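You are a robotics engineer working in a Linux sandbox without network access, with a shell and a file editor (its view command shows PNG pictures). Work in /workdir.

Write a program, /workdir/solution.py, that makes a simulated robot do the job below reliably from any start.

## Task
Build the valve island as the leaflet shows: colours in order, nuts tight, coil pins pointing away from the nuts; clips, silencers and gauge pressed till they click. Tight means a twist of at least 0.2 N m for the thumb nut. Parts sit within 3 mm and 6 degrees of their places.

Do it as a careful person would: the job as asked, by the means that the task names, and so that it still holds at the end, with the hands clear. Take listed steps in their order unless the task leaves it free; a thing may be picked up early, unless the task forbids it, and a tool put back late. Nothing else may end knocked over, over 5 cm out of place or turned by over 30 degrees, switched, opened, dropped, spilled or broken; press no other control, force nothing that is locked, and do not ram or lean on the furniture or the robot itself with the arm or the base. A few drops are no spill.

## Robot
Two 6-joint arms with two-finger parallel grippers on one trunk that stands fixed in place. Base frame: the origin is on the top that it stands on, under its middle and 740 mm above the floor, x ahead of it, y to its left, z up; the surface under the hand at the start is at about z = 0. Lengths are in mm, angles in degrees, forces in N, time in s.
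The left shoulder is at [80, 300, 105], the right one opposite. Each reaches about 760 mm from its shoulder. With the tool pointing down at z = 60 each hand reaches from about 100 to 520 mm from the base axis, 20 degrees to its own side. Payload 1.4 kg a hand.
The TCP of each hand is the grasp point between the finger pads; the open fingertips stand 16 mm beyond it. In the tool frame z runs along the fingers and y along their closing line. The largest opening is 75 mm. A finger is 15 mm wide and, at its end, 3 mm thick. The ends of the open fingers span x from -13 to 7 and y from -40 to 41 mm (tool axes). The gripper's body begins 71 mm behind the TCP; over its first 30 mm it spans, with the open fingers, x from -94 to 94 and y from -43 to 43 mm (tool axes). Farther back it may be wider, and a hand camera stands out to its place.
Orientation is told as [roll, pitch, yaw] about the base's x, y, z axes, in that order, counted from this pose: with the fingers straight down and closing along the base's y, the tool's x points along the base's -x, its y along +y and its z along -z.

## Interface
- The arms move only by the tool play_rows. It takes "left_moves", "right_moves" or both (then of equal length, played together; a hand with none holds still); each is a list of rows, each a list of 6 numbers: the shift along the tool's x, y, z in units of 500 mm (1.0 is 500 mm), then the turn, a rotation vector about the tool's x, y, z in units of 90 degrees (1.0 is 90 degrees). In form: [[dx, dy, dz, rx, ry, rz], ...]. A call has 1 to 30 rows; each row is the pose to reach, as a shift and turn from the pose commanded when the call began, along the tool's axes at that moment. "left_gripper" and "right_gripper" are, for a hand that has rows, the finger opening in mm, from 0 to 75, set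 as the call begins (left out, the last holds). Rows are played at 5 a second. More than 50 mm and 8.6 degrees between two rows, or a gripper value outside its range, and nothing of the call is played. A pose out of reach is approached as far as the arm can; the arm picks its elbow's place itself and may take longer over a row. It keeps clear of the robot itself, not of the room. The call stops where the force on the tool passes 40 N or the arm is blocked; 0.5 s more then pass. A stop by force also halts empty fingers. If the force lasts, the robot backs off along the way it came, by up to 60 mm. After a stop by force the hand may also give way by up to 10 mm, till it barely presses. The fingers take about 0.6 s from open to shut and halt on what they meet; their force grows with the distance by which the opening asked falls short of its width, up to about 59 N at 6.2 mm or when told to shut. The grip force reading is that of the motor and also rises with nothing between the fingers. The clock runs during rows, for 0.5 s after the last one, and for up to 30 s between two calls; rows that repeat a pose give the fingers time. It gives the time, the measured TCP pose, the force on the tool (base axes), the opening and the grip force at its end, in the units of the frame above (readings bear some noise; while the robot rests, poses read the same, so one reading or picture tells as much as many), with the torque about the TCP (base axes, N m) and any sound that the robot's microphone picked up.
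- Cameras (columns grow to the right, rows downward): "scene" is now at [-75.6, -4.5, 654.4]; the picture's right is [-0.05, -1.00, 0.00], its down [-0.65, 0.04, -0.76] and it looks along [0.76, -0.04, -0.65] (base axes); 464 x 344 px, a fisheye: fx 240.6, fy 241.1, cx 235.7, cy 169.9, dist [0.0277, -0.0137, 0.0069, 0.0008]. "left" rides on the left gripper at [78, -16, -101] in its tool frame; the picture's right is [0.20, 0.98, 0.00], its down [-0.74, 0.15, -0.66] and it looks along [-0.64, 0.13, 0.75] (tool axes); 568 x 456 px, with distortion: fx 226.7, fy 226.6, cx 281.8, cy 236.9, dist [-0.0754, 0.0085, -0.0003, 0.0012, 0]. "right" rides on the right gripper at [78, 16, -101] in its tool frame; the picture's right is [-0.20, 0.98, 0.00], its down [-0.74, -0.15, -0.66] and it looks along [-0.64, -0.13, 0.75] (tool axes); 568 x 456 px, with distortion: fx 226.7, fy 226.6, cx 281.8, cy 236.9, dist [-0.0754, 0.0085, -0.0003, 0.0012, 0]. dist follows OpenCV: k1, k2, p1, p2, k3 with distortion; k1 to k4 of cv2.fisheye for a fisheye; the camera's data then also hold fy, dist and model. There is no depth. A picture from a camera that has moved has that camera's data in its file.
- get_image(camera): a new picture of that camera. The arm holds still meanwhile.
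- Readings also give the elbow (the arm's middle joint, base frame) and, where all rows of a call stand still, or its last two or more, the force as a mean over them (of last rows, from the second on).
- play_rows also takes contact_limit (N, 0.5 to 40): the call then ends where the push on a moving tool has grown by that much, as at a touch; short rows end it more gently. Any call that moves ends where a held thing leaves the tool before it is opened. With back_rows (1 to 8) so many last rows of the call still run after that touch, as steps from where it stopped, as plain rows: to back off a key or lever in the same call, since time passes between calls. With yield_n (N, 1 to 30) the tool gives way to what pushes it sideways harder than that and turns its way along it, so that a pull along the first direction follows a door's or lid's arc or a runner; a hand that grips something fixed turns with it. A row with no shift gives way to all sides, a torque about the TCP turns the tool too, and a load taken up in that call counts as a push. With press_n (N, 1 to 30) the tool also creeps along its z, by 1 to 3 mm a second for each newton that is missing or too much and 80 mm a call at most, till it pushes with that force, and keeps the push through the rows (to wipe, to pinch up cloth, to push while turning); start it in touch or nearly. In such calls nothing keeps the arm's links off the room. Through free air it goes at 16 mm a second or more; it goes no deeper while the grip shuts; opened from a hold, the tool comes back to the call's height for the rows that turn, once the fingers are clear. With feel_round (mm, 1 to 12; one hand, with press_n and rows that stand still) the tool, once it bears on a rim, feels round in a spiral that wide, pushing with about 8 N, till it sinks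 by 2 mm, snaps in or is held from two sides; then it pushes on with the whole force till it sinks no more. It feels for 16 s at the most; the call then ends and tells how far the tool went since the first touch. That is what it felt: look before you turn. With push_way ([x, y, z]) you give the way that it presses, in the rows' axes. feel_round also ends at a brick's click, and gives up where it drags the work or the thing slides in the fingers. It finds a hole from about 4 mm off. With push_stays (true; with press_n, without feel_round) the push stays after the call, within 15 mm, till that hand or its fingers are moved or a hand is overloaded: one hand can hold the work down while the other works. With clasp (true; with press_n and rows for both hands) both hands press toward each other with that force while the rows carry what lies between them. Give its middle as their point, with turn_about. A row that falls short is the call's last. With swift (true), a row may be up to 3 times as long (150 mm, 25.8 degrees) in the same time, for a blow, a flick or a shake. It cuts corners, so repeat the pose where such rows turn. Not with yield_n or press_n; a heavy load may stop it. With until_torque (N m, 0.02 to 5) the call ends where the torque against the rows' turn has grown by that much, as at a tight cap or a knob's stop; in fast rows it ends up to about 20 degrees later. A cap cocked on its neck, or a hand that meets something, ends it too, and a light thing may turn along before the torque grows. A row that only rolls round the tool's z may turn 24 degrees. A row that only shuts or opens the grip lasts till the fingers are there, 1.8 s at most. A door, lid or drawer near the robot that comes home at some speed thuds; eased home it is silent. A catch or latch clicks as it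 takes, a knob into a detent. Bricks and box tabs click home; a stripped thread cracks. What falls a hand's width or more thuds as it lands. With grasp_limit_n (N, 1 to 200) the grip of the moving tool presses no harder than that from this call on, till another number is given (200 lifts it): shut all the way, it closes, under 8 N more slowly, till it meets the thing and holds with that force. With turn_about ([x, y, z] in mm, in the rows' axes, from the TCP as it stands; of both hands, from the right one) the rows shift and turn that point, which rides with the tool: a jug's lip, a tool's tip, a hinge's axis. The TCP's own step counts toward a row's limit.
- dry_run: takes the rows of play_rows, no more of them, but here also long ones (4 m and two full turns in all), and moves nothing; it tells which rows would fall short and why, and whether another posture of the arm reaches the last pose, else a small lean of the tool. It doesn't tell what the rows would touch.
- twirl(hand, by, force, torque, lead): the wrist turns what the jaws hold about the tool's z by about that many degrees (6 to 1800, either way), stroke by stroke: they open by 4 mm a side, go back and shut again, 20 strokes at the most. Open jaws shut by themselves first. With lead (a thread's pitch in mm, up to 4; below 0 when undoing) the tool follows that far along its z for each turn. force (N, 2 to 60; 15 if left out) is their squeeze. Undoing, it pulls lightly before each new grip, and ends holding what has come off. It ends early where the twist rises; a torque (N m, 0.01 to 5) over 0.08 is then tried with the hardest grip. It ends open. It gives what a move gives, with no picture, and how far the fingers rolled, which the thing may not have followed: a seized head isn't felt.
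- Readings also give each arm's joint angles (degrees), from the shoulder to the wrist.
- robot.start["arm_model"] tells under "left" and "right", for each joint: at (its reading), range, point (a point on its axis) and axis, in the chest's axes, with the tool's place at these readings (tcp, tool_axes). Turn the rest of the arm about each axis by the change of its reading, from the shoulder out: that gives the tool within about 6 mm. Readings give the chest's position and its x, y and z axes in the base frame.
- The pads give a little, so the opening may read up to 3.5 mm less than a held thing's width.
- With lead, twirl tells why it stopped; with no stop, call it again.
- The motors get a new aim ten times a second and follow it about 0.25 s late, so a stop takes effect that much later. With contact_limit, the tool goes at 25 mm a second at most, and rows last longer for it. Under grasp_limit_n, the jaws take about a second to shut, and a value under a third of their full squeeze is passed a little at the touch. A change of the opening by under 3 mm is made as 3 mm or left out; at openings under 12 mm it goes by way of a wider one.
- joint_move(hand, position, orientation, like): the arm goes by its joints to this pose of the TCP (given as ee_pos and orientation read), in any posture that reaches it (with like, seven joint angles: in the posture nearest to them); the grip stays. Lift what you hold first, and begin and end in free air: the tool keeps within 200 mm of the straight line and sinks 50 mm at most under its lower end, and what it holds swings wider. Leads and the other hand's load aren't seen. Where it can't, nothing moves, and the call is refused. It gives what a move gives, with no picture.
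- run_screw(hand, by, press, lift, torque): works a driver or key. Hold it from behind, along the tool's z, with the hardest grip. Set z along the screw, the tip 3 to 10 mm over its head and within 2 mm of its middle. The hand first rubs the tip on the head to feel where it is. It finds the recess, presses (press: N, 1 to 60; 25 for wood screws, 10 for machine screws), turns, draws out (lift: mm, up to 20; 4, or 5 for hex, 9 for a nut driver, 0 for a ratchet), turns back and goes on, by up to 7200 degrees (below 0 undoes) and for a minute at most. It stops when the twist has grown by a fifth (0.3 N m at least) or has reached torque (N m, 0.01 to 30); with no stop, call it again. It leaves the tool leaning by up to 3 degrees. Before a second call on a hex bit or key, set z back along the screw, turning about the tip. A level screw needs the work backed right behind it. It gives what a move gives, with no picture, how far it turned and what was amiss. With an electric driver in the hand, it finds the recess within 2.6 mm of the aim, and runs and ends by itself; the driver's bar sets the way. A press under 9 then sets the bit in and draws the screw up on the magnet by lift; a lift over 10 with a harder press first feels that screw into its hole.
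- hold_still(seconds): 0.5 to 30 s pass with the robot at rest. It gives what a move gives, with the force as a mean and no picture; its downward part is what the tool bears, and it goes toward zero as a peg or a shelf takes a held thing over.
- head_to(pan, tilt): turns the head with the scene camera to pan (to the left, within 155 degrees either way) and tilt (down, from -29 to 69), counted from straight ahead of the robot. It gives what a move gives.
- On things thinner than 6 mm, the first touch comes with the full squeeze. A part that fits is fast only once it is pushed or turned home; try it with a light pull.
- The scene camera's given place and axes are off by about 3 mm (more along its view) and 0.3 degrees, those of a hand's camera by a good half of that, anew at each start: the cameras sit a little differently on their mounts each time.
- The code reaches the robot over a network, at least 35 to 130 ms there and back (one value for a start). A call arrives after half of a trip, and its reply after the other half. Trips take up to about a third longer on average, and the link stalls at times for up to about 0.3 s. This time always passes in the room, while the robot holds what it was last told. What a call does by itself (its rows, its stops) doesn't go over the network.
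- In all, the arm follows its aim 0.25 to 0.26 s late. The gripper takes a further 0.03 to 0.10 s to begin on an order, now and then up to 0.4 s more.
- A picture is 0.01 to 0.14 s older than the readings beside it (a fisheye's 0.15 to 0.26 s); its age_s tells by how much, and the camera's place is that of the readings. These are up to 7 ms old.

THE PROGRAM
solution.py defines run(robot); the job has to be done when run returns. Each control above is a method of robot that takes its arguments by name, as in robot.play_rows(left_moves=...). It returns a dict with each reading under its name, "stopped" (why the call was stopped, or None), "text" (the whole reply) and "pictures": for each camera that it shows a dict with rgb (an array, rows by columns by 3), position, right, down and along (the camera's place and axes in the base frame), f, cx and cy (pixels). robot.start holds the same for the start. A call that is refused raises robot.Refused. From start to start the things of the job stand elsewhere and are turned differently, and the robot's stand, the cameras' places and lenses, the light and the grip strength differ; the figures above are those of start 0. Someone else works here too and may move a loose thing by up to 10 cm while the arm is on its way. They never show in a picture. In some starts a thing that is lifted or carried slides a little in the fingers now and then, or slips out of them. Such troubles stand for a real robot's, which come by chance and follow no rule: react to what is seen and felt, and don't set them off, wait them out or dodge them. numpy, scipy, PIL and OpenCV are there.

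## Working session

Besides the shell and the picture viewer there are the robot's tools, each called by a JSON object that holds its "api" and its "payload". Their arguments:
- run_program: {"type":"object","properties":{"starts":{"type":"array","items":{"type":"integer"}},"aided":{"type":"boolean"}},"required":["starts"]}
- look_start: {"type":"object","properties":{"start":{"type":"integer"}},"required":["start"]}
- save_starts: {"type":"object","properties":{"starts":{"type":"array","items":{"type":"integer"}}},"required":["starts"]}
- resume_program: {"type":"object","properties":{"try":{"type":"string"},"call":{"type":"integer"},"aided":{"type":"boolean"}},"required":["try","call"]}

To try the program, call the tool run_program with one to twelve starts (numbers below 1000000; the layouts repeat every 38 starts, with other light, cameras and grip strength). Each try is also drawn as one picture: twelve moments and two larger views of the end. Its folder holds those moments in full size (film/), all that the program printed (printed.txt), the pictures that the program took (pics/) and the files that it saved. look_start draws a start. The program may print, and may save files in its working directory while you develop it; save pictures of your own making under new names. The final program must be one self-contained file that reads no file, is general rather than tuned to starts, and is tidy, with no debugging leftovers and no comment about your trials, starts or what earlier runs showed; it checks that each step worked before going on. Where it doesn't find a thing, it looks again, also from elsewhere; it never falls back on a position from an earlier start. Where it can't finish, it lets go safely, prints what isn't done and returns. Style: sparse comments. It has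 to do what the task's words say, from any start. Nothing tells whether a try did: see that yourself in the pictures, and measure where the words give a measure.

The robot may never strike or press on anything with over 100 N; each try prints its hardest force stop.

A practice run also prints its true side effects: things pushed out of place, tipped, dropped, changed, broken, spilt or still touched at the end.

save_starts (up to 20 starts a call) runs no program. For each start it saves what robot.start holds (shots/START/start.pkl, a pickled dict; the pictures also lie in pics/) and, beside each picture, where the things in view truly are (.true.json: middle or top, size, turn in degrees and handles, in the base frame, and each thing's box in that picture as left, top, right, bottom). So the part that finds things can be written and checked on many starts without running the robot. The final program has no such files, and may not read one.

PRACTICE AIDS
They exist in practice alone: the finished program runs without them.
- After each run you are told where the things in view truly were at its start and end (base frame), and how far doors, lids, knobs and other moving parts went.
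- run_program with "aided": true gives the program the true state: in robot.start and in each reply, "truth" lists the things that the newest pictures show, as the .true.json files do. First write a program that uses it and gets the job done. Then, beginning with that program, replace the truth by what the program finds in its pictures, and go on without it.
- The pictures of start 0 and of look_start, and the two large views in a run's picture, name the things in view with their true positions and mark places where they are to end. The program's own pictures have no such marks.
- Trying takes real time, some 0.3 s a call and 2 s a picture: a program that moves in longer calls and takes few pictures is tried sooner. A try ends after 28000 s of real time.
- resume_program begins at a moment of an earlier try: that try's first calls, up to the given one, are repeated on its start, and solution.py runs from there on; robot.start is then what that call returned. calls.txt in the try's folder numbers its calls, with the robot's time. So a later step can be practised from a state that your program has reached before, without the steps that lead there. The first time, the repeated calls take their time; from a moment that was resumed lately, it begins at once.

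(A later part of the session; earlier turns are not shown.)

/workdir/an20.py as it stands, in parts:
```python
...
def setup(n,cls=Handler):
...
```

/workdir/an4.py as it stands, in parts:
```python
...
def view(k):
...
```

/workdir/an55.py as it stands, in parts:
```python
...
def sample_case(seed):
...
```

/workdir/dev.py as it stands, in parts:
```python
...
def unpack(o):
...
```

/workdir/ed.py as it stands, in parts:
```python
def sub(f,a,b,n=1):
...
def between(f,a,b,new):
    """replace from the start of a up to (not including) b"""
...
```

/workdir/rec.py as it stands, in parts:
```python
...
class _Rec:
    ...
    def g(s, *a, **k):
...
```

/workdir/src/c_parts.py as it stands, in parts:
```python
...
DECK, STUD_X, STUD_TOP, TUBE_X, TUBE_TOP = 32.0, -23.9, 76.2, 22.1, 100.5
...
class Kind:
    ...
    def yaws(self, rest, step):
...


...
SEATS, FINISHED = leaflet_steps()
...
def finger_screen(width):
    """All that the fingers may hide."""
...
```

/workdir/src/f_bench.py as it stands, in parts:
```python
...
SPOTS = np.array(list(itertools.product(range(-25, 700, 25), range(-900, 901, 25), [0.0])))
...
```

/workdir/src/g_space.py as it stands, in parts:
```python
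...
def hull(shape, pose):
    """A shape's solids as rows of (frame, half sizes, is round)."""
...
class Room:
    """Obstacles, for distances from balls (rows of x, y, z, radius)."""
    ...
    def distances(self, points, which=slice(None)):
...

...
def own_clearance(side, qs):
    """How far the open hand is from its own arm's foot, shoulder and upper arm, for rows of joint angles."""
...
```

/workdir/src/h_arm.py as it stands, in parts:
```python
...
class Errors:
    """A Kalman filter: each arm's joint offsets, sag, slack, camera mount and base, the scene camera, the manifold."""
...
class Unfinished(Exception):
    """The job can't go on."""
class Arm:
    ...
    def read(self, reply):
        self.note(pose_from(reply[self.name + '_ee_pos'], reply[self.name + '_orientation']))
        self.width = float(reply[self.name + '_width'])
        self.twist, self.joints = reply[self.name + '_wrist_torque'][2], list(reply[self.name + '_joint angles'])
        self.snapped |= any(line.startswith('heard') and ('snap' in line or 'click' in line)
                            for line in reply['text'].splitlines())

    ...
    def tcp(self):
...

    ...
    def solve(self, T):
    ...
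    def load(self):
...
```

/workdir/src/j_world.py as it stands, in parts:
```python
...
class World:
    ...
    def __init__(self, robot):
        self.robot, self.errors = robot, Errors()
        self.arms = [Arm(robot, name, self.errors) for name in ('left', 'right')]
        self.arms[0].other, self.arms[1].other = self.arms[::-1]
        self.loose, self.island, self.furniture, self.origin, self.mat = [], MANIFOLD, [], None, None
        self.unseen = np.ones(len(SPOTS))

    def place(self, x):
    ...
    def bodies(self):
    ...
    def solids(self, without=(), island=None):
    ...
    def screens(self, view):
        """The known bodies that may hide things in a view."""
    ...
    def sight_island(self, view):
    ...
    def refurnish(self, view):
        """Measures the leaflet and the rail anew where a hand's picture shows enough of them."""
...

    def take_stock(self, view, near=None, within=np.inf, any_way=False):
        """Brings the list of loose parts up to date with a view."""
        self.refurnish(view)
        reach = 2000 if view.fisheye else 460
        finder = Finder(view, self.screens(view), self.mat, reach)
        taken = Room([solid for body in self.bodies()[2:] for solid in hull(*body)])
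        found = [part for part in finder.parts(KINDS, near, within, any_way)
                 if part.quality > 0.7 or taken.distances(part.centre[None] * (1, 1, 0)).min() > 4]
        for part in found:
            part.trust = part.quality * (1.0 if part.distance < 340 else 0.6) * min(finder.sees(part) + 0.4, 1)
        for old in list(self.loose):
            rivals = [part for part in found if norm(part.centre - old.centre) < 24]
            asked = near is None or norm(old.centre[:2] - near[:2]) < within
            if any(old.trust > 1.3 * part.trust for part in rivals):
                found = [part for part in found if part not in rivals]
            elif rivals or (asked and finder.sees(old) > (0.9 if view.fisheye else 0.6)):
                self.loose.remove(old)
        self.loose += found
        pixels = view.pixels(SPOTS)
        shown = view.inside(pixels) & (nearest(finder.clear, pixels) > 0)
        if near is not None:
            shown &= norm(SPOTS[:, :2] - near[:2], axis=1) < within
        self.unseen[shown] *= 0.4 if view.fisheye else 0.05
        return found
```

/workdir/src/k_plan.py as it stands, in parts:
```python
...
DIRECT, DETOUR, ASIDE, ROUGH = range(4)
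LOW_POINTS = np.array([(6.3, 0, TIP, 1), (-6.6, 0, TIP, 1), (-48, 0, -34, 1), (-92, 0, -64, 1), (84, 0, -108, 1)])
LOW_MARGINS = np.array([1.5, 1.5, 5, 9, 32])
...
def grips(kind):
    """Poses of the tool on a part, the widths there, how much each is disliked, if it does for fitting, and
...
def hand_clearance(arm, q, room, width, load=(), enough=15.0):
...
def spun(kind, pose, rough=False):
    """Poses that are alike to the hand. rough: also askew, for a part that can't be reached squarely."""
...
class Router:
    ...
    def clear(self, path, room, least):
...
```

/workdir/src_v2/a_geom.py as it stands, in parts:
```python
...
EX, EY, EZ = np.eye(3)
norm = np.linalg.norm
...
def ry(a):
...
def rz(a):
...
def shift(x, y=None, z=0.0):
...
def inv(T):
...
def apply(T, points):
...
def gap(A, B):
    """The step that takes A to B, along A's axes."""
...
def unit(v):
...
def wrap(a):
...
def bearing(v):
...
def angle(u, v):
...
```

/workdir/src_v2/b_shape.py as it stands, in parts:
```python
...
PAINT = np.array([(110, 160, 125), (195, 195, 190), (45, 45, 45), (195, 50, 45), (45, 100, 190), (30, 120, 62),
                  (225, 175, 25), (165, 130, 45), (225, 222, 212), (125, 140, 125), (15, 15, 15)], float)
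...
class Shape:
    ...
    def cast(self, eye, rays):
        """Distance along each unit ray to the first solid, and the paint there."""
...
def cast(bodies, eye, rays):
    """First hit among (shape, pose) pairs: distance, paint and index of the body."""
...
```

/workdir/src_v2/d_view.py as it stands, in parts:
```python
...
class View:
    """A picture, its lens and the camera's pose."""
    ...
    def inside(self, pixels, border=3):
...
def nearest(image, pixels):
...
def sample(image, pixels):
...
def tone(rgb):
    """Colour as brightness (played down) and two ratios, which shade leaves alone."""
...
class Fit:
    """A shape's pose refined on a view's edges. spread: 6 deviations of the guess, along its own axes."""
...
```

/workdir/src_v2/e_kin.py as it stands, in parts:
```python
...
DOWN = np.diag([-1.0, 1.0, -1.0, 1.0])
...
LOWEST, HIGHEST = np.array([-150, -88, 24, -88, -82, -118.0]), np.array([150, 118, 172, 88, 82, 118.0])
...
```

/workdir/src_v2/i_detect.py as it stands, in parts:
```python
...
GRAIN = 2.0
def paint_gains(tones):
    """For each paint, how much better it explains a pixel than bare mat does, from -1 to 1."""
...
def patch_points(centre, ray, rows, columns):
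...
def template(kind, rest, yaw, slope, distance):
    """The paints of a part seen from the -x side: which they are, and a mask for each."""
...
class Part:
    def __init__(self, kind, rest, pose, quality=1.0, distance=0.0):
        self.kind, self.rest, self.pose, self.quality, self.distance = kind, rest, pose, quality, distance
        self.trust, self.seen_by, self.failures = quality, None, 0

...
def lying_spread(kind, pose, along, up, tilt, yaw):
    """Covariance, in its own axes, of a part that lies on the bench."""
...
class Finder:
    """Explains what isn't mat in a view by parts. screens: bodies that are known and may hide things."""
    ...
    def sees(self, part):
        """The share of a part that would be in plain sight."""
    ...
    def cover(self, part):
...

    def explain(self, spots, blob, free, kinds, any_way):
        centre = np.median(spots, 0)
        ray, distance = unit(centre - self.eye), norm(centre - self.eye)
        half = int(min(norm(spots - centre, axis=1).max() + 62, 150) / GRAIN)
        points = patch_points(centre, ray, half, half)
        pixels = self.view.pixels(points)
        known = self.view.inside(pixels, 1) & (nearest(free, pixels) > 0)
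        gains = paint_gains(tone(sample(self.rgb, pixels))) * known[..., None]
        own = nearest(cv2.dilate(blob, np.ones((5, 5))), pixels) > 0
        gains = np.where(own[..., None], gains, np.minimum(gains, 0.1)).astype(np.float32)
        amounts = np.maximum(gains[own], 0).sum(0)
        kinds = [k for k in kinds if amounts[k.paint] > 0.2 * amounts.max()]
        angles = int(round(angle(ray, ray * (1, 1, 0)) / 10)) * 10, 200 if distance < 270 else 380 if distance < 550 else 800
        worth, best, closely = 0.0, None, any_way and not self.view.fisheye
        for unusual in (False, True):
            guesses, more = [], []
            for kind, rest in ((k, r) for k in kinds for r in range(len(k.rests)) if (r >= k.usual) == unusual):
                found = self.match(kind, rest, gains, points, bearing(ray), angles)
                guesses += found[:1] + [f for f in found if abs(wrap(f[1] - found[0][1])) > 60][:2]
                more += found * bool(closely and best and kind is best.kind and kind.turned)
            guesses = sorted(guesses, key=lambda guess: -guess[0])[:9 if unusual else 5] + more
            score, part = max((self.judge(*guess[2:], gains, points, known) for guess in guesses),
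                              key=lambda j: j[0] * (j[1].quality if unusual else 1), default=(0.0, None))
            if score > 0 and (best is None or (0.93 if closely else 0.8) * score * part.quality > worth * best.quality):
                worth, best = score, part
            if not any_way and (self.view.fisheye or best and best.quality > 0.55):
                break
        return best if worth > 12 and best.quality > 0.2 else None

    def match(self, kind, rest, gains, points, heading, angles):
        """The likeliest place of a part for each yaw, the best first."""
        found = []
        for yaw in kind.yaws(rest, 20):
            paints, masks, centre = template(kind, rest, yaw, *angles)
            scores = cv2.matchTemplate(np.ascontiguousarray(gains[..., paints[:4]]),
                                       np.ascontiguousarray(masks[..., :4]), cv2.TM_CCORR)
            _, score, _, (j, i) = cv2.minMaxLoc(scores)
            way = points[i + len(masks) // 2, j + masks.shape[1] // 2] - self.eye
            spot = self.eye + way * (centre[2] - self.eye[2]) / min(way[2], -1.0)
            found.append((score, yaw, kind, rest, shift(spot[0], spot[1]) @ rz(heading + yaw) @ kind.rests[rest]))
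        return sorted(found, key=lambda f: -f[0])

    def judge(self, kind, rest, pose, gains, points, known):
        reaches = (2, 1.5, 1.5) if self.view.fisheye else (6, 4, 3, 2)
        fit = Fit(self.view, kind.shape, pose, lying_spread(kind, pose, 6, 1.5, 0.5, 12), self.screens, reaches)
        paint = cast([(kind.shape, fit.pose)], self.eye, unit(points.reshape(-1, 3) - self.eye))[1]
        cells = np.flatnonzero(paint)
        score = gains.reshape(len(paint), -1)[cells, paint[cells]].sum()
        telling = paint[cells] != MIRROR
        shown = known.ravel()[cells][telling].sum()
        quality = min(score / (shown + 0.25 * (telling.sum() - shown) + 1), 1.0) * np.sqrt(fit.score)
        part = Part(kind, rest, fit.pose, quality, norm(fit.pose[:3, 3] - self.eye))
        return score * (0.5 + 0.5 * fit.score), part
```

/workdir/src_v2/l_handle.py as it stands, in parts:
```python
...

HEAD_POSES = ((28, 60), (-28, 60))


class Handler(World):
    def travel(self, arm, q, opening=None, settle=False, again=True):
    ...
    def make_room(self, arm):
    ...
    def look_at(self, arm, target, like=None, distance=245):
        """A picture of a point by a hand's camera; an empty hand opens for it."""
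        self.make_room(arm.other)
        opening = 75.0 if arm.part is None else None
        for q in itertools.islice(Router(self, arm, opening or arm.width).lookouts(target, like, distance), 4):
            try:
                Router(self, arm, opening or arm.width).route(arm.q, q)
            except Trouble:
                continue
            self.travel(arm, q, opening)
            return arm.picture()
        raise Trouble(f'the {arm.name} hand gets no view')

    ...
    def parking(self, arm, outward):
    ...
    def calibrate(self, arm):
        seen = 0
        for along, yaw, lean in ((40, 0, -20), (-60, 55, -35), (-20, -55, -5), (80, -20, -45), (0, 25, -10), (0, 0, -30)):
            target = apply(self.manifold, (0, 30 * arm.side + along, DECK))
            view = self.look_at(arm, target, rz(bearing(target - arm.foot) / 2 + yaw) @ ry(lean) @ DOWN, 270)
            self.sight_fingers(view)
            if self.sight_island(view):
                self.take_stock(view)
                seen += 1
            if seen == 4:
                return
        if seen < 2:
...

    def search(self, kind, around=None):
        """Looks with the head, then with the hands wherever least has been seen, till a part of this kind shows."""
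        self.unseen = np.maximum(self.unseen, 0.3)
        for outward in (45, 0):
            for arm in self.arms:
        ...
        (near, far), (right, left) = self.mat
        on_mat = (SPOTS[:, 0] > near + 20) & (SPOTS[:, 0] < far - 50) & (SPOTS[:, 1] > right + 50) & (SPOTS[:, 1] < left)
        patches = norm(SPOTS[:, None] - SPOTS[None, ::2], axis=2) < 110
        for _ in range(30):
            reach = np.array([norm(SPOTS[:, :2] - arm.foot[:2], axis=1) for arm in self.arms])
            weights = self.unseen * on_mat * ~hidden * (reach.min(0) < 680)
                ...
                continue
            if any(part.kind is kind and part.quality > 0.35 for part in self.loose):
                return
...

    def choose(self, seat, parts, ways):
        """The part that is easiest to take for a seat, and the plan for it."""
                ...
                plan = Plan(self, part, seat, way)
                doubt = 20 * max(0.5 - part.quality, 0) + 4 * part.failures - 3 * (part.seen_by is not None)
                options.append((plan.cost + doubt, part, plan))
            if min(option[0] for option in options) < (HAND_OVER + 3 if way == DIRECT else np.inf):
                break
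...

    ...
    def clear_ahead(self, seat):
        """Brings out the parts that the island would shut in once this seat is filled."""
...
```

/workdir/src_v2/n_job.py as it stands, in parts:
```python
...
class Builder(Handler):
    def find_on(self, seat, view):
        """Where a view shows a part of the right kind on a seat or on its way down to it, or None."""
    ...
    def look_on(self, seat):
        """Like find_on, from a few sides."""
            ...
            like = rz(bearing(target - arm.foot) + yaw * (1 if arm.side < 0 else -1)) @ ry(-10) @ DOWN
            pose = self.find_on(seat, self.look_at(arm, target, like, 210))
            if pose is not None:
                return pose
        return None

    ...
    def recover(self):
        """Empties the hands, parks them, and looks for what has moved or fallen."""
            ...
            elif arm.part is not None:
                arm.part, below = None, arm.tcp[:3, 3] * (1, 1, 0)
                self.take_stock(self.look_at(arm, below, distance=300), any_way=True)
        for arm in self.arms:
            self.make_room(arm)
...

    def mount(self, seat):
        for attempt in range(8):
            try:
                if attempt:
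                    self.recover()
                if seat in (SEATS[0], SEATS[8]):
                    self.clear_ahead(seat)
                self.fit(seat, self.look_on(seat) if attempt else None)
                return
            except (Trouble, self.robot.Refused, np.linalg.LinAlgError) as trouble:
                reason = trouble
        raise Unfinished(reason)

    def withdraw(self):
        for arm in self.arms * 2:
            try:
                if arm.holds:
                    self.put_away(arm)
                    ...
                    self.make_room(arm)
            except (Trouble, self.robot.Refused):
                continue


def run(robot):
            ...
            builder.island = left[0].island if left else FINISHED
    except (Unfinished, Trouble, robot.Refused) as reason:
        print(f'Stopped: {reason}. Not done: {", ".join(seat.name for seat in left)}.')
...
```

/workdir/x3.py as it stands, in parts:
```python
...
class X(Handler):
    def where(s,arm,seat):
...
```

```bash
cd /workdir; PYTHONPATH=. python - <<'E'
from ed import *
sub('h_arm.py',"        self.width = float(reply[self.name + '_width'])\n","        self.time, self.width = reply['time'], float(reply[self.name + '_width'])\n")
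sub('l_handle.py',"HEAD_POSES = ((28, 60), (-28, 60))\n","HEAD_POSES = ((28, 60), (-28, 60))\nPATIENCE = 3600\n")
sub('l_handle.py','''an empty hand opens for it."""
''','''an empty hand opens for it."""
        if arm.time > PATIENCE:
            raise Unfinished('the job takes too long')
''')
sub('j_world.py',"for body in self.bodies()[2:] for solid in hull(*body)])\n        found","for body in self.bodies()[1:] for solid in hull(*body)])\n        found")
E
cat ed.py; cat logs/a20_*.txt; cat src/d_view.py | sed -n 1,158p
```

```text
def sub(f,a,b,n=1):
    t=open('/workdir/src/'+f).read(); assert t.count(a)>=1,(f,a); assert n==0 or t.count(a)==n,(f,a,t.count(a)); open('/workdir/src/'+f,'w').write(t.replace(a,b))
def between(f,a,b,new):
    """replace from the start of a up to (not including) b"""
    t=open('/workdir/src/'+f).read(); assert t.count(a)==1,(f,a,t.count(a)); i=t.index(a); j=t.index(b,i+1) if b else len(t)
    open('/workdir/src/'+f,'w').write(t[:i]+new+t[j:])
0 34s 10:r30W44+r-10
1 40s 3:l-5ROUGH[86.169.]+r-20
# ---------------------------------------------------------------- pictures

GAMMA = 2.0


class View:
    """A picture, its lens and the camera's pose."""

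    def __init__(self, picture):
        self.rgb = np.asarray(picture['rgb'], np.float32)
        self.light = (self.rgb / 255) ** GAMMA
        self.size = np.array(self.rgb.shape[1::-1])
        self.focus = np.array([picture['f'], picture.get('fy', picture['f'])], float)
        self.centre = np.array([picture['cx'], picture['cy']], float)
        self.dist = np.r_[np.asarray(picture.get('dist', []), float), np.zeros(5)]
        self.fisheye = picture.get('model') == 'fisheye'
        u, _, vt = np.linalg.svd(np.array([picture['right'], picture['down'], picture['along']], float).T)
        self.pose = shift(picture['position'])
        self.pose[:3, :3] = u @ vt
        self.blind = np.zeros(self.rgb.shape[:2], np.uint8)

    def lens(self, local):
        d = self.dist
        if self.fisheye:
            r = norm(local[..., :2], axis=-1) + 1e-9
            t = np.arctan2(r, local[..., 2])
            flat = local[..., :2] * (t * np.polyval([d[3], d[2], d[1], d[0], 1], t * t) / r)[..., None]
        else:
            x, y = np.moveaxis(local[..., :2] / np.maximum(local[..., 2:], 1.0), -1, 0)
            r2 = x * x + y * y
            k = np.polyval([d[4], d[1], d[0], 1], r2)
            flat = np.stack([x * k + 2 * d[2] * x * y + d[3] * (r2 + 2 * x * x),
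                             y * k + d[2] * (r2 + 2 * y * y) + 2 * d[3] * x * y], -1)
        return np.clip(flat * self.focus + self.centre, -9e3, 9e3)

    def pixels(self, points):
        return self.lens(apply(inv(self.pose), points))

    def rays(self, pixels):
        K = np.array([[self.focus[0], 0, self.centre[0]], [0, self.focus[1], self.centre[1]], [0, 0, 1]])
        pixels = np.asarray(pixels, float).reshape(-1, 1, 2)
        if self.fisheye:
            flat = cv2.fisheye.undistortPoints(pixels, K, self.dist[:4])
        else:
            flat = cv2.undistortPointsIter(pixels, K, self.dist[:5], None, None, (3, 20, 1e-4))
        return unit(np.c_[flat[:, 0], np.ones(len(flat))]) @ self.pose[:3, :3].T

    def at_height(self, pixels, z):
        rays, eye = self.rays(pixels), self.pose[:3, 3]
        return eye + rays * ((z - eye[2]) / np.minimum(rays[:, 2], -0.05))[:, None]

    def inside(self, pixels, border=3):
        ok = ((pixels >= border) & (pixels <= self.size - 1 - border)).all(-1)
        return ok & (nearest(self.blind, pixels) == 0)


def nearest(image, pixels):
    p = np.rint(pixels).astype(int)
    return image[np.clip(p[..., 1], 0, image.shape[0] - 1), np.clip(p[..., 0], 0, image.shape[1] - 1)]


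def sample(image, pixels):
    grid = pixels.reshape(-1, pixels.shape[-2], 2).astype(np.float32)
    out = cv2.remap(image, grid, None, cv2.INTER_LINEAR, borderMode=cv2.BORDER_REPLICATE)
    return out.reshape(pixels.shape[:-1] + image.shape[2:])


def tone(rgb):
    """Colour as brightness (played down) and two ratios, which shade leaves alone."""
    v = np.log(rgb + 18.0)
    return np.stack([0.55 * v.mean(-1), v[..., 0] - v[..., 1], v[..., 2] - v[..., 1]], -1)


class Edges:
    """The edges of a shape that a view shows, with the change of colour expected across them."""

    def __init__(self, view, shape, pose, others=(), silhouette=False):
        eye = view.pose[:3, 3]
        points, tangents, shown = shape.outline(apply(inv(pose), eye))
        world = apply(pose, points)
        pixels = view.pixels(world)
        ids = np.flatnonzero(shown & view.inside(pixels))
        world, pixels, tangents = world[ids], pixels[ids], tangents[ids] @ pose[:3, :3].T
        along = view.pixels(world + 0.1 * tangents) - pixels
        reach = norm(world - eye, axis=1)
        rays = (world - eye) / reach[:, None]
        aside = unit(np.cross(rays, tangents))
        normals = unit(along[:, ::-1] * [-1, 1])
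        aside *= np.sign(((view.pixels(world + 0.1 * aside) - pixels) * normals).sum(1))[:, None]
        step = 1.3 / view.focus[0] * aside
        depth, paint, body = cast([(shape, pose), *others], eye, unit(np.concatenate([rays, rays - step, rays + step])))
        depth, paint, body = depth.reshape(3, -1), paint.reshape(3, -1), body.reshape(3, -1)
        hidden = (depth[0] < reach - 1.0) | ((body[1:] > 0) & (depth[1:] < reach - 4)).any(0)
        keep = ~hidden & (body[1:] == 0).any(0) & (norm(np.cross(rays, tangents), axis=1) > 0.25)
        if silhouette:
            keep &= (body[1:] != 0).any(0)
        self.ids, self.points, self.pixels, self.normals = ids[keep], points[ids[keep]], pixels[keep], normals[keep]
        self.paint, self.body = paint[1:, keep], body[1:, keep]
        change = tone(PAINT[self.paint[1]]) - tone(PAINT[self.paint[0]])
        change[(self.paint == HOLE).any(0), 1:] = 0
        self.sure = (self.paint != MIRROR).all(0) & (norm(change, axis=1) > 0.15)
        self.change = unit(change)
        self.weight = np.where(self.sure, 1.0, 0.4) * np.clip(norm(along[keep], axis=1) * 10 * shape.spacing / 3, 0.1, 1)

    def profile(self, view, pixels, reach):
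        """Edge strength, and plain contrast, at half-pixel steps along each normal."""
        steps = np.arange(-reach - 1, reach + 1.1, 0.5)
        line = pixels[:, None] + steps[None, :, None] * self.normals[:, None]
        side = self.normals[:, None, ::-1] * [-1, 1]
        colours = sum(sample(view.light, line + k * side) for k in (-0.8, 0, 0.8)) / 3
        tones = tone(255 * colours ** (1 / GAMMA))
        change = tones[:, 4:] - tones[:, :-4]
        size = norm(change, axis=2)
        agree = np.einsum('nsk,nk->ns', change, self.change) / (size + 1e-9)
        size *= np.where(self.sure[:, None], np.clip(0.35 + agree, 0.0, 1), 1)
        return steps[2:-2], size, norm(colours[:, 3:-1] - colours[:, 1:-3], axis=2)

    def match(self, view, pixels, reach):
        """Offset of the best picture edge from each point, and how much it is to be trusted."""
        steps, size, contrast = self.profile(view, pixels, reach)
        inner = contrast[:, 1:-1]
        peak = (inner >= contrast[:, :-2]) & (inner > contrast[:, 2:])
        strength = size[:, 1:-1] / (size[:, 1:-1] + 0.12) * (size[:, 1:-1] > 0.035)
        k = (peak * strength * np.exp(-0.5 * (steps[1:-1] / (0.8 * reach)) ** 2)).argmax(1)
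        rows = np.arange(len(k))
        a, b, c = contrast[rows, k], contrast[rows, k + 1], contrast[rows, k + 2]
        offset = steps[k + 1] + 0.25 * (a - c) / np.minimum(a - 2 * b + c, -1e-9) * peak[rows, k]
        return offset, peak[rows, k] * strength[rows, k]


class Fit:
    """A shape's pose refined on a view's edges. spread: 6 deviations of the guess, along its own axes."""

    def __init__(self, view, shape, guess, spread, others=(), reaches=(6, 4, 3, 2, 2), start=None, silhouette=False):
        self.pose, self.score, self.count = (guess if start is None else start), 0.0, 0
        spread = np.asarray(spread, float)
        prior = np.diag(1 / spread ** 2) if spread.ndim == 1 else np.linalg.inv(spread)
        self.info = prior
        for reach in reaches:
            edges = Edges(view, shape, self.pose, others, silhouette)
            self.count = len(edges.ids)
            if self.count < 8:
                self.score = 0.0
                return
            offset, trust = edges.match(view, edges.pixels, reach)
            J = np.stack([((view.pixels(apply(nudge(self.pose, 0.01 * e), edges.points)) - edges.pixels)
                           * edges.normals).sum(1) * 100 for e in np.eye(6)], 1)
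            step, drift = np.zeros(6), gap(guess, self.pose)
            for width in np.linspace(reach, max(reach / 3, 0.8), 5):
                w = edges.weight * trust / (1 + ((offset - J @ step) / width) ** 2) ** 2 / (0.35 * reach) ** 2
                self.info = J.T @ (w[:, None] * J) + prior
                step = np.linalg.solve(self.info, J.T @ (w * offset) - prior @ drift)
            self.pose = nudge(self.pose, step)
            good = np.minimum(trust * 2, 1) * np.exp(-0.5 * ((offset - J @ step) / 0.8) ** 2)
            self.score = float(good @ edges.weight / edges.weight.sum())
            self.edges, self.good = edges, good
```

```bash
cd /workdir; sed -n 1,132p src/b_shape.py; cat logs/a20_*.txt
```

```text
# ---------------------------------------------------------------- solids

MAT, STEEL, DARK, RED, BLUE, GREEN, YELLOW, BRASS, WHITE, MIRROR, HOLE = range(11)
PAINT = np.array([(110, 160, 125), (195, 195, 190), (45, 45, 45), (195, 50, 45), (45, 100, 190), (30, 120, 62),
                  (225, 175, 25), (165, 130, 45), (225, 222, 212), (125, 140, 125), (15, 15, 15)], float)
FACES = [(0, 2, 6, 4), (1, 5, 7, 3), (0, 4, 5, 1), (2, 3, 7, 6), (0, 1, 3, 2), (4, 6, 7, 5)]


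def block(corners, paint, side=None, lines=True):
    return dict(corners=np.array(corners, float), paint=paint, side=paint if side is None else side, lines=lines)


def box(x, y, z, paint, side=None, lines=True):
    return block(list(itertools.product(x, y, z)), paint, side, lines)


def rod(foot, length, radius, paint, axis=EZ, lines=True):
    return dict(foot=np.array(foot, float), length=length, radius=radius, axis=np.array(axis, float), paint=paint,
                lines=lines)


def placed(T, s):
    if 'corners' in s:
        return dict(s, corners=apply(T, s['corners']))
    return dict(s, foot=apply(T, s['foot']), axis=T[:3, :3] @ s['axis'])


class Shape:
    """Blocks and rods; very thin ones stand for labels and holes."""

    def __init__(self, solids, spacing=2.5):
        self.solids, self.spacing = solids, spacing
        self.blocks = [s for s in solids if 'corners' in s]
        self.rods = [s for s in solids if 'foot' in s]
        rims = [self._block_edges(s) for s in self.blocks] + [self._rod_edges(s) for s in self.rods]
        self.rims = np.concatenate([r for r, s in zip(rims, self.blocks + self.rods) if s['lines']] or rims)
        for s, rim in zip(self.blocks + self.rods, rims):
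            s['spots'] = rim[:, 0]
        spots = np.concatenate(rims)[:, 0]
        self.low, self.high = spots.min(0), spots.max(0)
        self.middle = (self.low + self.high) / 2
        self.radius = norm(spots - self.middle, axis=1).max()

    def _steps(self, length, least=1):
        n = max(least, int(length / self.spacing + 0.437))
        return (np.arange(n) + 0.5) / n

    def _block_edges(self, s):
        c = s['corners']
        normals = unit(np.array([np.cross(c[f[2]] - c[f[0]], c[f[3]] - c[f[1]]) for f in FACES]))
        centres = c[np.array(FACES)].mean(1)
        normals *= np.sign(((centres - c.mean(0)) * normals).sum(1))[:, None]
        s['normals'], s['offsets'] = normals, (centres * normals).sum(1)
        depth = s['offsets'] - normals @ c.mean(0)
        flat = [k for k in range(6) if depth[k] < 0.2]
        outer = max(flat, key=lambda k: s['offsets'][k] if k > 1 else k) if flat else None
        out = []
        for i, j in itertools.combinations(range(6), 2):
            ends = sorted(set(FACES[i]) & set(FACES[j]))
            if len(ends) == 2 and (outer is None or outer in (i, j)):
                a, b = c[ends]
                pair = normals[[i, j]] if outer is None else normals[[outer, outer]]
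                out += [(a + t * (b - a), unit(b - a), *pair) for t in self._steps(norm(b - a))]
        return np.array(out)

    def _rod_edges(self, s):
        w = s['axis']
        u = unit(np.cross(w, [0.3, 0.5, 0.7]))
        a = 2 * np.pi * self._steps(2 * np.pi * s['radius'], 12)[:, None]
        out, along = np.cos(a) * u + np.sin(a) * np.cross(w, u), np.cos(a) * np.cross(w, u) - np.sin(a) * u
        up, ring = np.tile(w, (len(a), 1)), s['foot'] + s['radius'] * out
        if s['length'] < 0.4:
            return np.stack([ring + s['length'] * w, along, up, up], 1)
        return np.concatenate([np.stack([ring + s['length'] * w, along, up, out], 1),
                               np.stack([ring, along, -up, out], 1)])

    def outline(self, eye):
        """Points and tangents of all edges and rod contours, and which of them face the eye."""
        r = self.rims
        facing = (np.einsum('nkj,nj->nk', r[:, 2:], unit(eye - r[:, 0])) > 0.05).any(1)
        points, tangents, shown = [r[:, 0]], [r[:, 1]], [facing]
        for s in self.rods:
            if s['lines'] and s['length'] >= 2:
                w, d = s['axis'], eye - s['foot']
                d = d - (d @ w) * w
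                k = min(s['radius'] / (norm(d) + 1e-9), 1.0)
                line = s['foot'] + s['length'] * self._steps(s['length'])[:, None] * w
                for side in (-1, 1):
                    points.append(line + s['radius'] * (k * unit(d) + side * np.sqrt(1 - k * k) * np.cross(w, unit(d))))
                    tangents.append(np.tile(w, (len(line), 1)))
                    shown.append(np.full(len(line), k < 0.5))
        return np.concatenate(points), np.concatenate(tangents), np.concatenate(shown)

    def cast(self, eye, rays):
        """Distance along each unit ray to the first solid, and the paint there."""
        depth, paint = np.full(len(rays), np.inf), np.zeros(len(rays), int)
        to = self.middle - eye
        close = np.flatnonzero(to @ to - np.maximum(rays @ to, 0) ** 2 < (self.radius + 1) ** 2)
        if not len(close):
            return depth, paint
        rays, best, colour = rays[close], depth[close], paint[close]
        for s in self.blocks:
            slope = rays @ s['normals'].T + 1e-12
            t = (s['offsets'] - s['normals'] @ eye) / slope
            entry = np.where(slope < 0, t, -np.inf)
            near = entry.max(1)
            hit = (near < np.where(slope > 0, t, np.inf).min(1)) & (near > 0) & (near < best)
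            best[hit], colour[hit] = near[hit], np.where(entry[hit].argmax(1) == 1, s['paint'], s['side'])
        for s in self.rods:
            o = eye - s['foot']
            oz, dz = o @ s['axis'], rays @ s['axis'] + 1e-12
            a, b = 1 - dz * dz + 1e-12, rays @ o - oz * dz
            square = b * b - a * (o @ o - oz * oz - s['radius'] ** 2)
            root = np.sqrt(np.maximum(square, 0))
            t0, t1 = -oz / dz, (s['length'] - oz) / dz
            near = np.maximum((-b - root) / a, np.minimum(t0, t1))
            hit = (square > 0) & (near < np.minimum((-b + root) / a, np.maximum(t0, t1))) & (near > 0) & (near < best)
            best[hit], colour[hit] = near[hit], s['paint']
        depth[close], paint[close] = best, colour
        return depth, paint


def cast(bodies, eye, rays):
    """First hit among (shape, pose) pairs: distance, paint and index of the body."""
    depth, paint, index = np.full(len(rays), np.inf), np.zeros(len(rays), int), np.full(len(rays), -1)
    for k, (shape, pose) in enumerate(bodies):
        d, p = shape.cast(apply(inv(pose), eye), rays @ pose[:3, :3])
        hit = d < depth
        depth[hit], paint[hit], index[hit] = d[hit], p[hit], k
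    return depth, paint, index


0 34s 10:r30W44+r-10
2 39s 3:l15W10+l-10
4 31s 
1 40s 3:l-5ROUGH[86.169.]+r-20
3 31s 0:l-40W10+l-10 3:l20W10+r-10
5 46s 
```

```bash
cd /workdir; PYTHONPATH=. python - <<'E'
from ed import *
between('i_detect.py',"    def explain(self, spots","        amounts = np.maximum",'''    def patch(self, centre, half):
        """A grid of points round a centre, square to the view: its pixels, its paints' gains, and the template's view."""
        ray, distance = unit(centre - self.eye), norm(centre - self.eye)
        points = patch_points(centre, ray, int(half / GRAIN), int(half / GRAIN))
        pixels, slope = self.view.pixels(points), int(round(angle(ray, ray * (1, 1, 0)) / 10)) * 10
        sight = bearing(ray), slope, 200 if distance < 270 else 380 if distance < 550 else 800
        return points, pixels, paint_gains(tone(sample(self.rgb, pixels))), sight

    def fallen(self, kind, around):
        """A part of this kind that lies on the island, the first of the screens, near a point. Or None."""
        island, options = Room(hull(*self.screens[0])), []
        for level in (0, DECK, DECK + 30, DECK + 60):
            points, pixels, gains, sight = self.patch(around * (1, 1, 0) + (level + 12) * EZ, 130)
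            _, usual, body = cast(self.screens, self.eye, unit(points.reshape(-1, 3) - self.eye))
            known = self.view.inside(pixels, 1) & (body <= 0).reshape(gains.shape[:2])
            usual = (usual[:, None] == np.arange(len(PAINT))).astype(np.uint8).reshape(gains.shape)
            gains -= np.where(cv2.dilate(usual, np.ones((2, 2))), gains, -2).max(-1, keepdims=True)
            gains = (gains * known[..., None]).astype(np.float32)
            guesses = []
            for rest in range(len(kind.rests)):
                found = self.match(kind, rest, gains, points, sight, level)
                guesses += found[:1] + [f for f in found if abs(wrap(f[1] - found[0][1])) > 60][:2]
            for (*_, rest, pose), slack in itertools.product(sorted(guesses, key=lambda g: -g[0])[:6], (0, 8)):
                score, part = self.judge(kind, rest, pose, gains, points, known, slack)
                spots = apply(part.pose, kind.shape.rims[:, 0])
                free, borne = (island.distances(spots - sunk * EZ).min() for sunk in (0, 6))
                if free > -4 and borne < 0 and score > 12 and part.quality > 0.2:
                    options.append((score * part.quality * (1 - slack / 60), part))
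        return max(options, key=lambda option: option[0], default=(0, None))[1]

    def explain(self, spots, blob, free, kinds, any_way):
        centre = np.median(spots, 0)
        points, pixels, gains, sight = self.patch(centre, min(norm(spots - centre, axis=1).max() + 62, 150))
        known = self.view.inside(pixels, 1) & (nearest(free, pixels) > 0)
        own = nearest(cv2.dilate(blob, np.ones((5, 5))), pixels) > 0
        gains = (np.where(own[..., None], gains, np.minimum(gains, 0.1)) * known[..., None]).astype(np.float32)
''')
sub('i_detect.py',"        angles = int(round(angle(ray, ray * (1, 1, 0)) / 10)) * 10, 200 if distance < 270 else 380 if distance < 550 else 800\n","")
sub('i_detect.py',"found = self.match(kind, rest, gains, points, bearing(ray), angles)","found = self.match(kind, rest, gains, points, sight)")
between('i_detect.py',"    def match(self, kind","        paint = cast([(kind.shape, fit.pose)]",'''    def match(self, kind, rest, gains, points, sight, level=0.0):
        """The likeliest place of a part for each yaw, the best first."""
        found = []
        for yaw in kind.yaws(rest, 20):
            paints, masks, centre = template(kind, rest, yaw, *sight[1:])
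            scores = cv2.matchTemplate(np.ascontiguousarray(gains[..., paints[:4]]),
                                       np.ascontiguousarray(masks[..., :4]), cv2.TM_CCORR)
            _, score, _, (j, i) = cv2.minMaxLoc(scores)
            way = points[i + len(masks) // 2, j + masks.shape[1] // 2] - self.eye
            spot = self.eye + way * (level + centre[2] - self.eye[2]) / min(way[2], -1.0)
            found.append((score, yaw, kind, rest, shift(*spot[:2], level) @ rz(sight[0] + yaw) @ kind.rests[rest]))
        return sorted(found, key=lambda f: -f[0])

    def judge(self, kind, rest, pose, gains, points, known, slack=0):
        reaches = (2, 1.5, 1.5) if self.view.fisheye else (6, 4, 3, 2)
        spread = lying_spread(kind, pose, 6, 1.5 + slack / 2, 0.5 + slack, 12)
        fit = Fit(self.view, kind.shape, pose, spread, self.screens, reaches)
''')
sub('j_world.py',"        self.unseen = np.ones(len(SPOTS))\n","        self.unseen, self.dropped = np.ones(len(SPOTS)), None\n")
sub('j_world.py','''        self.refurnish(view)
        reach = 2000 if view.fisheye else 460
        finder = Finder(view, self.screens(view), self.mat, reach)
''','''        self.refurnish(view)
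        on_top = self.dropped is not None and near is not None and self.by_island(near) and self.sight_island(view)
        finder = Finder(view, self.screens(view), self.mat, 2000 if view.fisheye else 460)
        fallen = finder.fallen(self.dropped, near) if on_top else None
        if fallen:
            finder.clear *= 1 - finder.cover(fallen)
''')
sub('j_world.py','''min(finder.sees(part) + 0.4, 1)
''','''min(finder.sees(part) + 0.4, 1)
        found += [fallen] if fallen else []
''')
sub('j_world.py','''    def take_stock(self''','''    def by_island(self, point):
        return (np.abs(apply(inv(self.manifold), point)[:2]) < (150, 250)).all()

    def take_stock(self''')
sub('n_job.py','''                arm.part, below = None, arm.tcp[:3, 3] * (1, 1, 0)
                self.take_stock(self.look_at(arm, below, distance=300), any_way=True)
''','''                self.dropped, arm.part, below = arm.part.kind, None, arm.tcp[:3, 3] * (1, 1, 0)
                self.take_stock(self.look_at(arm, below, distance=300), below, any_way=True)
''')
sub('l_handle.py','''        self.unseen = np.maximum(self.unseen, 0.3)
''','''        self.unseen = np.maximum(self.unseen, 0.3)
''')
sub('l_handle.py',"- 3 * (part.seen_by is not None)\n","- 3 * (part.seen_by is not None)\n                doubt -= 25 * (part.centre[2] > DECK + 5 and self.by_island(part.centre))\n")
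E
grep -n "def search" -A28 src/l_handle.py | head -5; cat an31.py an32.py; cat logs/a20_*.txt
```

```text
96:    def search(self, kind, around=None):
97-        """Looks with the head, then with the hands wherever least has been seen, till a part of this kind shows."""
98-        self.unseen = np.maximum(self.unseen, 0.3)
99-        for outward in (45, 0):
100-            for arm in self.arms:
"""rest discrimination on logged hand pictures"""
from dev import *
import pickle,sys,time
def views(run):
    log,notes=pickle.load(open(run+'/log.pkl','rb')); snap=None
    for n in notes:
        if n[1]=='seat': k,snap=n[2],n[3]
        if n[1]=='pic' and snap is not None:
            i=n[0]-1; o=unpack(log[i][2]); v=View(o['pictures'][n[2]]); v.pose=n[3]; v.blind[322:]=1
            x=snap['x']; M=snap['origin']@shift(*x[PLACE[:2]])@rz(x[PLACE[2]])
            screens=[(SEATS[k].island,M),(STAND,np.eye(4)),*zip((LEAFLET,RAIL),snap['furniture']),(finger_screen(round(n[5])),n[4])]
            yield i,v,o,screens,snap,n,k
NAMES={'thumb nut':'thumb nut','clip':'coil clip','silencer':'plug-in silencer','gauge':'pressure gauge'}
def tname(kind):
    return NAMES.get(kind.name) or kind.name.replace(' valve',' pilot valve').replace(' coil',' valve coil')
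if __name__=='__main__':
    want=set(map(int,sys.argv[2:]))
    for i,v,o,screens,snap,n,k in views(sys.argv[1]):
        if i not in want: continue
        target=v.at_height(np.array([[272,206.]]),10)[0]; t0=time.time()
        F=Finder(v,screens,snap['mat'],460); J=[]
        f=F.judge
        def judge(*a):
            w,p=f(*a); J.append((w,p)); return w,p
        F.judge=judge
        found=F.parts(KINDS,target,40,True); s=''
        for p in found:
            ts=[t for t in o['truth'] if norm(np.array(t['centre'][:2])-p.centre[:2])<20]
            if norm(p.centre-target)<70:
                best={}
                for w,q in J:
                    if norm(q.centre-p.centre)<15 and w>best.get((q.kind.name,q.rest),(0,))[0]: best[q.kind.name,q.rest]=(w,q.quality)
                s+=f' | {p.kind.name} r{p.rest} true {[(t["name"][-4:],t["tilt"]) for t in ts]} '+' '.join(f'{a[-3:]}{b}:{w:.0f}/{q:.2f}' for (a,b),(w,q) in best.items())
        print(i,'%.1fs'%(time.time()-t0),s)
"""plans for parts in odd rests"""
from dev import *
import pickle,sys,time
exec(open('rec.py').read().split('def _snap')[1].join(['def _snap','']).split('_lean =')[0])
class R:
    def dry_run(s,**k): return dict(text="ok")
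    Refused=KeyError
def world(run,k):
    log,notes=pickle.load(open(run+'/log.pkl','rb')); r=R(); r.start=unpack(log[0][2]); W=Builder(r)
    n=next(n for n in notes if n[1]=='seat' and n[2]==k); _restore(W,n[3],k)
    for a in W.arms: a.reading=a.park-a.fault(a.park)
    return W
lean=lambda T: int(round(np.degrees(np.arcsin(T[2,0]))))
if __name__=='__main__':
  W=world('runs/011_start0',12); W.loose=[]
  for si in map(int,sys.argv[1:]):
    seat=SEATS[si]; kind=seat.kind
    for rest in range(len(kind.rests)):
        out=[]
        for yaw in list(kind.yaws(rest,90)):
            part=Part(kind,rest,shift(300,-560)@rz(yaw+20)@kind.rests[rest]); s=''
            for step in range(5):
                W.loose=[part]; _,plan=W.choose(seat,[part],(DIRECT,DETOUR,ROUGH))
                if plan.pick is None: s+=' NONE'; break
                s+=f' {plan.pick.arm.name[0]}{lean(plan.pick.tool)}/{lean(plan.place.tool)}w{plan.pick.width:.0f}'+'R'*(plan.way==ROUGH)
                if plan.next_rest is None: break
                s+=f'>r{plan.next_rest}'; part=Part(kind,plan.next_rest,plan.place.part_pose)
            out.append(s)
        print(kind.name,'r%d'%rest,' |'.join(out),flush=True)
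0 34s 10:r30W44+r-10
2 39s 3:l15W10+l-10
4 31s 
6 27s 11:r-35W44+r-10
8 25s 
1 40s 3:l-5ROUGH[86.169.]+r-20
3 31s 0:l-40W10+l-10 3:l20W10+r-10
5 46s 
```

```bash
cd /workdir; PYTHONPATH=. python - <<'E'
from ed import *
sub('l_handle.py',"\n                doubt -= 25 * (part.centre[2] > DECK + 5 and self.by_island(part.centre))\n","\n")
sub('l_handle.py','''                continue
            part, plan = self.choose(seat, parts, (DIRECT, DETOUR, ROUGH))
''','''                continue
            parts = [part for part in parts if part.on_top and part.failures < 3] or parts
            part, plan = self.choose(seat, parts, (DIRECT, DETOUR, ROUGH))
''')
sub('i_detect.py',"self.trust, self.seen_by, self.failures = quality, None, 0","self.trust, self.seen_by, self.failures, self.on_top = quality, None, 0, False")
sub('i_detect.py','''                if free > -4 and borne < 0 and score > 12 and part.quality > 0.2:
''','''                seated = any(norm(gap(self.screens[0][1] @ seat.pose, part.pose)[:2]) < 6
                             for seat in SEATS if seat.kind is kind and rest == np.argmax([r[2, 2] for r in kind.rests]))
                if free > -4 and borne < 0 and not seated and score > 12 and part.quality > 0.2:
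                    part.on_top = True
''')
sub('n_job.py','''            pose = self.find_on(seat, self.look_at(arm, target, like, 210))
            if pose is not None:
                return pose
''','''            view = self.look_at(arm, target, like, 210)
            pose = self.find_on(seat, view)
            if pose is not None:
                return pose
        self.take_stock(view, target, 140, any_way=True)
''')
sub('n_job.py',"self.dropped, arm.part, below = arm.part.kind, None,","arm.part, below = None,")
between('n_job.py',"    def mount(self, seat):","    def withdraw",'''    def mount(self, seat):
        if all(later.kind is not self.dropped for later in SEATS[SEATS.index(seat):]):
            self.dropped = None
        for attempt in range(8):
            try:
                if attempt:
                    self.dropped = next((arm.part.kind for arm in self.arms if arm.part is not None), seat.kind)
                    self.recover()
                if seat in (SEATS[0], SEATS[8]):
                    self.clear_ahead(seat)
                self.fit(seat, self.look_on(seat) if attempt else None)
                return
            except self.setbacks as trouble:
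                reason = trouble
        raise Unfinished(reason)

''')
sub('n_job.py',"except (Trouble, self.robot.Refused):","except self.setbacks:")
sub('n_job.py',"except (Unfinished, Trouble, robot.Refused) as reason:","except (Unfinished, *builder.setbacks) as reason:")
sub('j_world.py',"        self.robot, self.errors = robot, Errors()\n","        self.robot, self.errors, self.setbacks = robot, Errors(), (Trouble, robot.Refused, ValueError, cv2.error)\n")
sub('l_handle.py','''        for arm in self.arms:
            arm.park = self.parking(arm, 45)
            self.travel(arm, arm.park, 75.0)
''','''        for arm in self.arms:
            arm.park = self.parking(arm, 45)
        for arm in self.arms * 2:
            with contextlib.suppress(Trouble):
                self.make_room(arm)
''')
between('l_handle.py',"            view = self.look_at(arm, target, rz(bearing(target - arm.foot) / 2","            self.sight_fingers",'''            try:
                view = self.look_at(arm, target, rz(bearing(target - arm.foot) / 2 + yaw) @ ry(lean) @ DOWN, 270)
            except Trouble:
                continue
''')
between('l_handle.py',"        for _ in range(30):\n            reach","            if any(part.kind is kind and part.quality > 0.35",'''        first = [apply(self.manifold, (0, y, DECK)) for y in (0, -110, 110) if kind is self.dropped]
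        for _ in range(30):
            target = first.pop(0) if first else self.least_seen(open_spots, around)
            with contextlib.suppress(Trouble):
                arm = min(self.arms, key=lambda a: norm(target - a.foot))
                self.take_stock(self.look_at(arm, target, distance=280), target, any_way=True)
''')
between('l_handle.py',"        on_mat = (SPOTS","        first = [",'''        open_spots = ((SPOTS[:, :2] > (near + 20, right + 50)) & (SPOTS[:, :2] < (far - 50, left))).all(1) & ~hidden
        open_spots &= np.min([norm(SPOTS[:, :2] - arm.foot[:2], axis=1) for arm in self.arms], 0) < 680
''')
sub('l_handle.py','''    def choose(self''','''    def least_seen(self, open_spots, around):
        """The middle of the patch where a part may best have been missed."""
        weights, patches = self.unseen * open_spots, norm(SPOTS[:, None] - SPOTS[None, ::2], axis=2) < 110
        if around is not None:
            weights *= 1 + 10 * (norm(SPOTS - around, axis=1) < 160)
        patch = patches[:, (weights @ patches).argmax()]
        self.unseen[patch] *= 0.4
        return np.average(SPOTS, 0, weights * patch + 1e-9)

    def choose(self''')
E
head -20 src/a_geom.py
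```

```text
"""Builds the valve island: valves, thumb nuts, coils, clips, silencers, gauge."""
import functools
import itertools

import cv2
import numpy as np
from scipy.spatial.transform import Rotation

# ---------------------------------------------------------------- frames (mm, degrees)

EX, EY, EZ = np.eye(3)
norm = np.linalg.norm


def turn(vector):
    out = np.eye(4)
    out[:3, :3] = cv2.Rodrigues(np.radians(np.asarray(vector, float)))[0]
    return out
```

```bash
cd /workdir; sed -i 's/^import functools$/import contextlib\nimport functools/' src/a_geom.py; cat dev.py | head -30; cat > an56.py <<'E'
"""fallen(): mounted parts that are not in the model (hits), and complete models (false finds)"""
from dev import *
import pickle,sys,time
run=sys.argv[1]; log,notes=pickle.load(open(run+'/log.pkl','rb')); pic=None; S=list(SEATS); SEATS.clear()
for n in notes:
    if n[1]=='pic': pic=n
    if n[1]=='on':
        k=n[2]; o=unpack(log[pic[0]-1][2]); v=View(o['pictures'][pic[2]]); v.pose=n[3]; v.blind[322:]=1; M=n[4]; seat=S[k]; s=''
        if k in (1,3,5,6,9,11,13,14): continue
        for island in (seat.island,S[k+1].island if k<18 else FINISHED):
            t0=time.time(); F=Finder(v,[(island,M),(finger_screen(round(pic[5])),pic[4])],np.array([[-40,900],[-900,900]]),460)
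            p=F.fallen(seat.kind,(M@seat.pose)[:3,3])
            s+=' | '+('None' if p is None else 'r%d q%.2f %s'%(p.rest,p.quality,gap(M@seat.pose,p.pose).round().astype(int)))+' %.1fs'%(time.time()-t0)
        print(k,seat.kind.name,s,flush=True)
E
python an56.py runs/013_start1; cat logs/a20_*.txt
```

```text
import glob, sys
from tools import *
for f in sorted(glob.glob('/workdir/src/[a-y]_*.py')): exec(compile(open(f).read(),f,'exec'))
np.set_printoptions(precision=2,suppress=True,linewidth=200)
def draw(view,items,k=3,margin=15,flip=True,crop=True,rgb=None):
    """items: (shape,pose,others) or Fit"""
    im=up(np.clip(view.rgb if rgb is None else rgb,0,255).astype(np.uint8),k); allp=[]
    for it in items:
        if isinstance(it,Fit):
            if not hasattr(it,'edges'): continue
            px=view.pixels(apply(it.pose,it.edges.points)); g=it.good
        else:
            e=Edges(view,*it); px=e.pixels; g=np.ones(len(px))*.7
        allp.append(px)
        for p,q in zip(px,g): cv2.circle(im,tuple(np.rint(((p+.5)*k-.5)*4).astype(int)),4,(0,255,255) if q>.5 else (255,0,255),-1,cv2.LINE_AA,2)
    if crop and allp and len(np.concatenate(allp)):
        p=np.concatenate(allp); a=np.maximum(p.min(0)-margin,0)*k; b=(p.max(0)+margin)*k
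        im=im[int(a[1]):int(b[1]),int(a[0]):int(b[0])]
    return np.ascontiguousarray(im[::-1,::-1] if flip and not view.fisheye else im)
def bundle(make,par,views,poses,spread,fixed=(),reaches=(6,5,4,3,3,2,2,2),others=None,sig=3.):
    """fit shape parameters and one pose per view"""
    names=[k for k in par if k not in fixed]; par=dict(par); p0=dict(par); poses=list(poses); guess=list(poses); n=len(names)
    for reach in reaches:
        sh=make(par); shs=[make({**par,k:par[k]+1e-3}) for k in names]
        rows=[]
        for i,v in enumerate(views):
            ot=others[i] if others else ()
            poses[i]=Fit(v,sh,guess[i],spread,ot,(reach,),start=poses[i]).pose
            e=Edges(v,sh,poses[i],ot); off,tr=e.match(v,e.pixels,reach); eye=apply(inv(poses[i]),v.pose[:3,3])
            J=np.zeros((len(off),n+6*len(views)))
0 blue valve  | r0 q0.92 [0 0 0 0 0 0] 7.5s | None 6.2s
2 red valve  | r0 q0.97 [0 0 0 0 0 0] 8.1s | None 8.3s
4 thumb nut  | r0 q0.82 [ 0  0  0  0  0 18] 2.5s | None 3.8s
7 thumb nut  | r0 q0.85 [   0    0    0    0    0 -122] 3.7s | None 3.7s
8 black coil  | r3 q0.41 [  5 -14  15 -69 -69 -70] 7.1s | None 7.9s
10 green coil  | r0 q0.60 [0 0 0 0 0 0] 7.5s | None 6.6s
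12 clip  | r0 q0.87 [0 0 0 0 0 9] 2.5s | None 3.7s
15 clip  | r0 q0.93 [ 1  0 -1  0  0 -7] 2.2s | None 4.0s
16 silencer  | None 2.1s | None 3.5s
16 silencer  | None 4.1s | None 4.7s
17 silencer  | None 3.8s | None 4.7s
17 silencer  | None 5.2s | None 4.8s
18 gauge  | r0 q0.74 [  0  -1  -1   0   0 -81] 8.6s | None 6.2s
0 34s 10:r30W44+r-10
2 39s 3:l15W10+l-10
4 31s 
6 27s 11:r-35W44+r-10
8 25s 
10 27s 
12 33s 2:l0W10+r-10 15:!no_clip_could_be_picked_up[4.-355.]
14 52s 
16 47s 
18 50s 11:r-10W44+r-10 15:r34ROUGH[133.-316.]+r-10
1 40s 3:l-5ROUGH[86.169.]+r-20
3 31s 0:l-40W10+l-10 3:l20W10+r-10
5 46s 
7 47s 3:l-10W10+r-10 10:r40W44+l-20
9 25s 
11 27s 11:r10W44+r-10
13 43s 
15 44s 
17 45s 
```

```bash
cd /workdir; cat > an57.py <<'E'
"""why no pick: dense sampling of tool poses on a part"""
from an55 import *
def why(W,p,seat):
    G,widths,_,proper,_=grips(p.kind); poses=np.array(spun(p.kind,p.pose,True)); T=(poses[:,None]@G).reshape(-1,4,4); w=np.tile(widths,len(poses))
    heights=T[:,2,:]@LOW_POINTS.T-(np.abs(T[:,2,1])*(w/2+6))[:,None]; ok=(T[:,2,2]<-.4)&(np.abs(T[:,2,1])<.26)&(heights>LOW_MARGINS).all(-1)
    T,w=T[ok],w[ok]; room=Room(W.solids([p]))
    for arm in W.arms:
        q=arm.solve(T); lim=np.nan_to_num(np.minimum(q-LOWEST,HIGHEST-q),nan=-99); own=np.where(lim.min(1)>-20,own_clearance(arm.side,np.nan_to_num(q)),-99)
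        sc=np.minimum(lim.min(1),own/2-2)
        for i in np.argsort(-sc)[:4]:
            if sc[i]>-25: print('  ',arm.name,'q',q[i].round(),'lim %.1f J%d own %.1f'%(lim[i].min(),lim[i].argmin()+1,own[i]),'lean %.0f'%np.degrees(np.arcsin(T[i,2,0])),'w',w[i],'room %.1f %.1f'%tuple(hand_clearance(arm,q[i],room,w[i]+e) for e in (7,20)))
if __name__=='__main__':
  for a in sys.argv[1:]:
    if a=='L12':
        W=setup(12,Dry); p=min(W.loose,key=lambda p:norm(p.centre[:2]-(4,-355))); W.loose=[p]; print(p.kind.name,p.rest,p.centre); why(W,p,SEATS[15])
    else:
        W,n,si,p,d,r=sample_case(int(a)); W.loose=[p]; print(a,p.kind.name,p.rest,p.centre.round(),'yaw %.0f'%bearing(p.pose[:3,2 if abs(p.pose[2,2])<.9 else 0]),d.round()); why(W,p,SEATS[si])
E
python an57.py L12 39 46 129 166 178 247 1018 1051 1056 1119 1127 1176 225 1143 1144 2>&1 | awk '!/^   /{n=0} {if(n++<3)print}'
```

```text
Traceback (most recent call last):
  File "/workdir/an57.py", line 15, in <module>
    W=setup(12,Dry); p=min(W.loose,key=lambda p:norm(p.centre[:2]-(4,-355))); W.loose=[p]; print(p.kind.name,p.rest,p.centre); why(W,p,SEATS[15])
  File "/workdir/an20.py", line 7, in setup
    W=cls(R0(n)); v=W.scene(); W.origin=Ms[n]; W.furnish([v]); W.furniture[1:]=[(RAIL,Ms[n]@shift(116,-280))]; W.unseen*=0
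  File "/workdir/src/j_world.py", line 12, in __init__
    self.robot, self.errors, self.setbacks = robot, Errors(), (Trouble, robot.Refused, ValueError, cv2.error)
                                                                        ^^^^^^^^^^^^^
AttributeError: 'R0' object has no attribute 'Refused'
```

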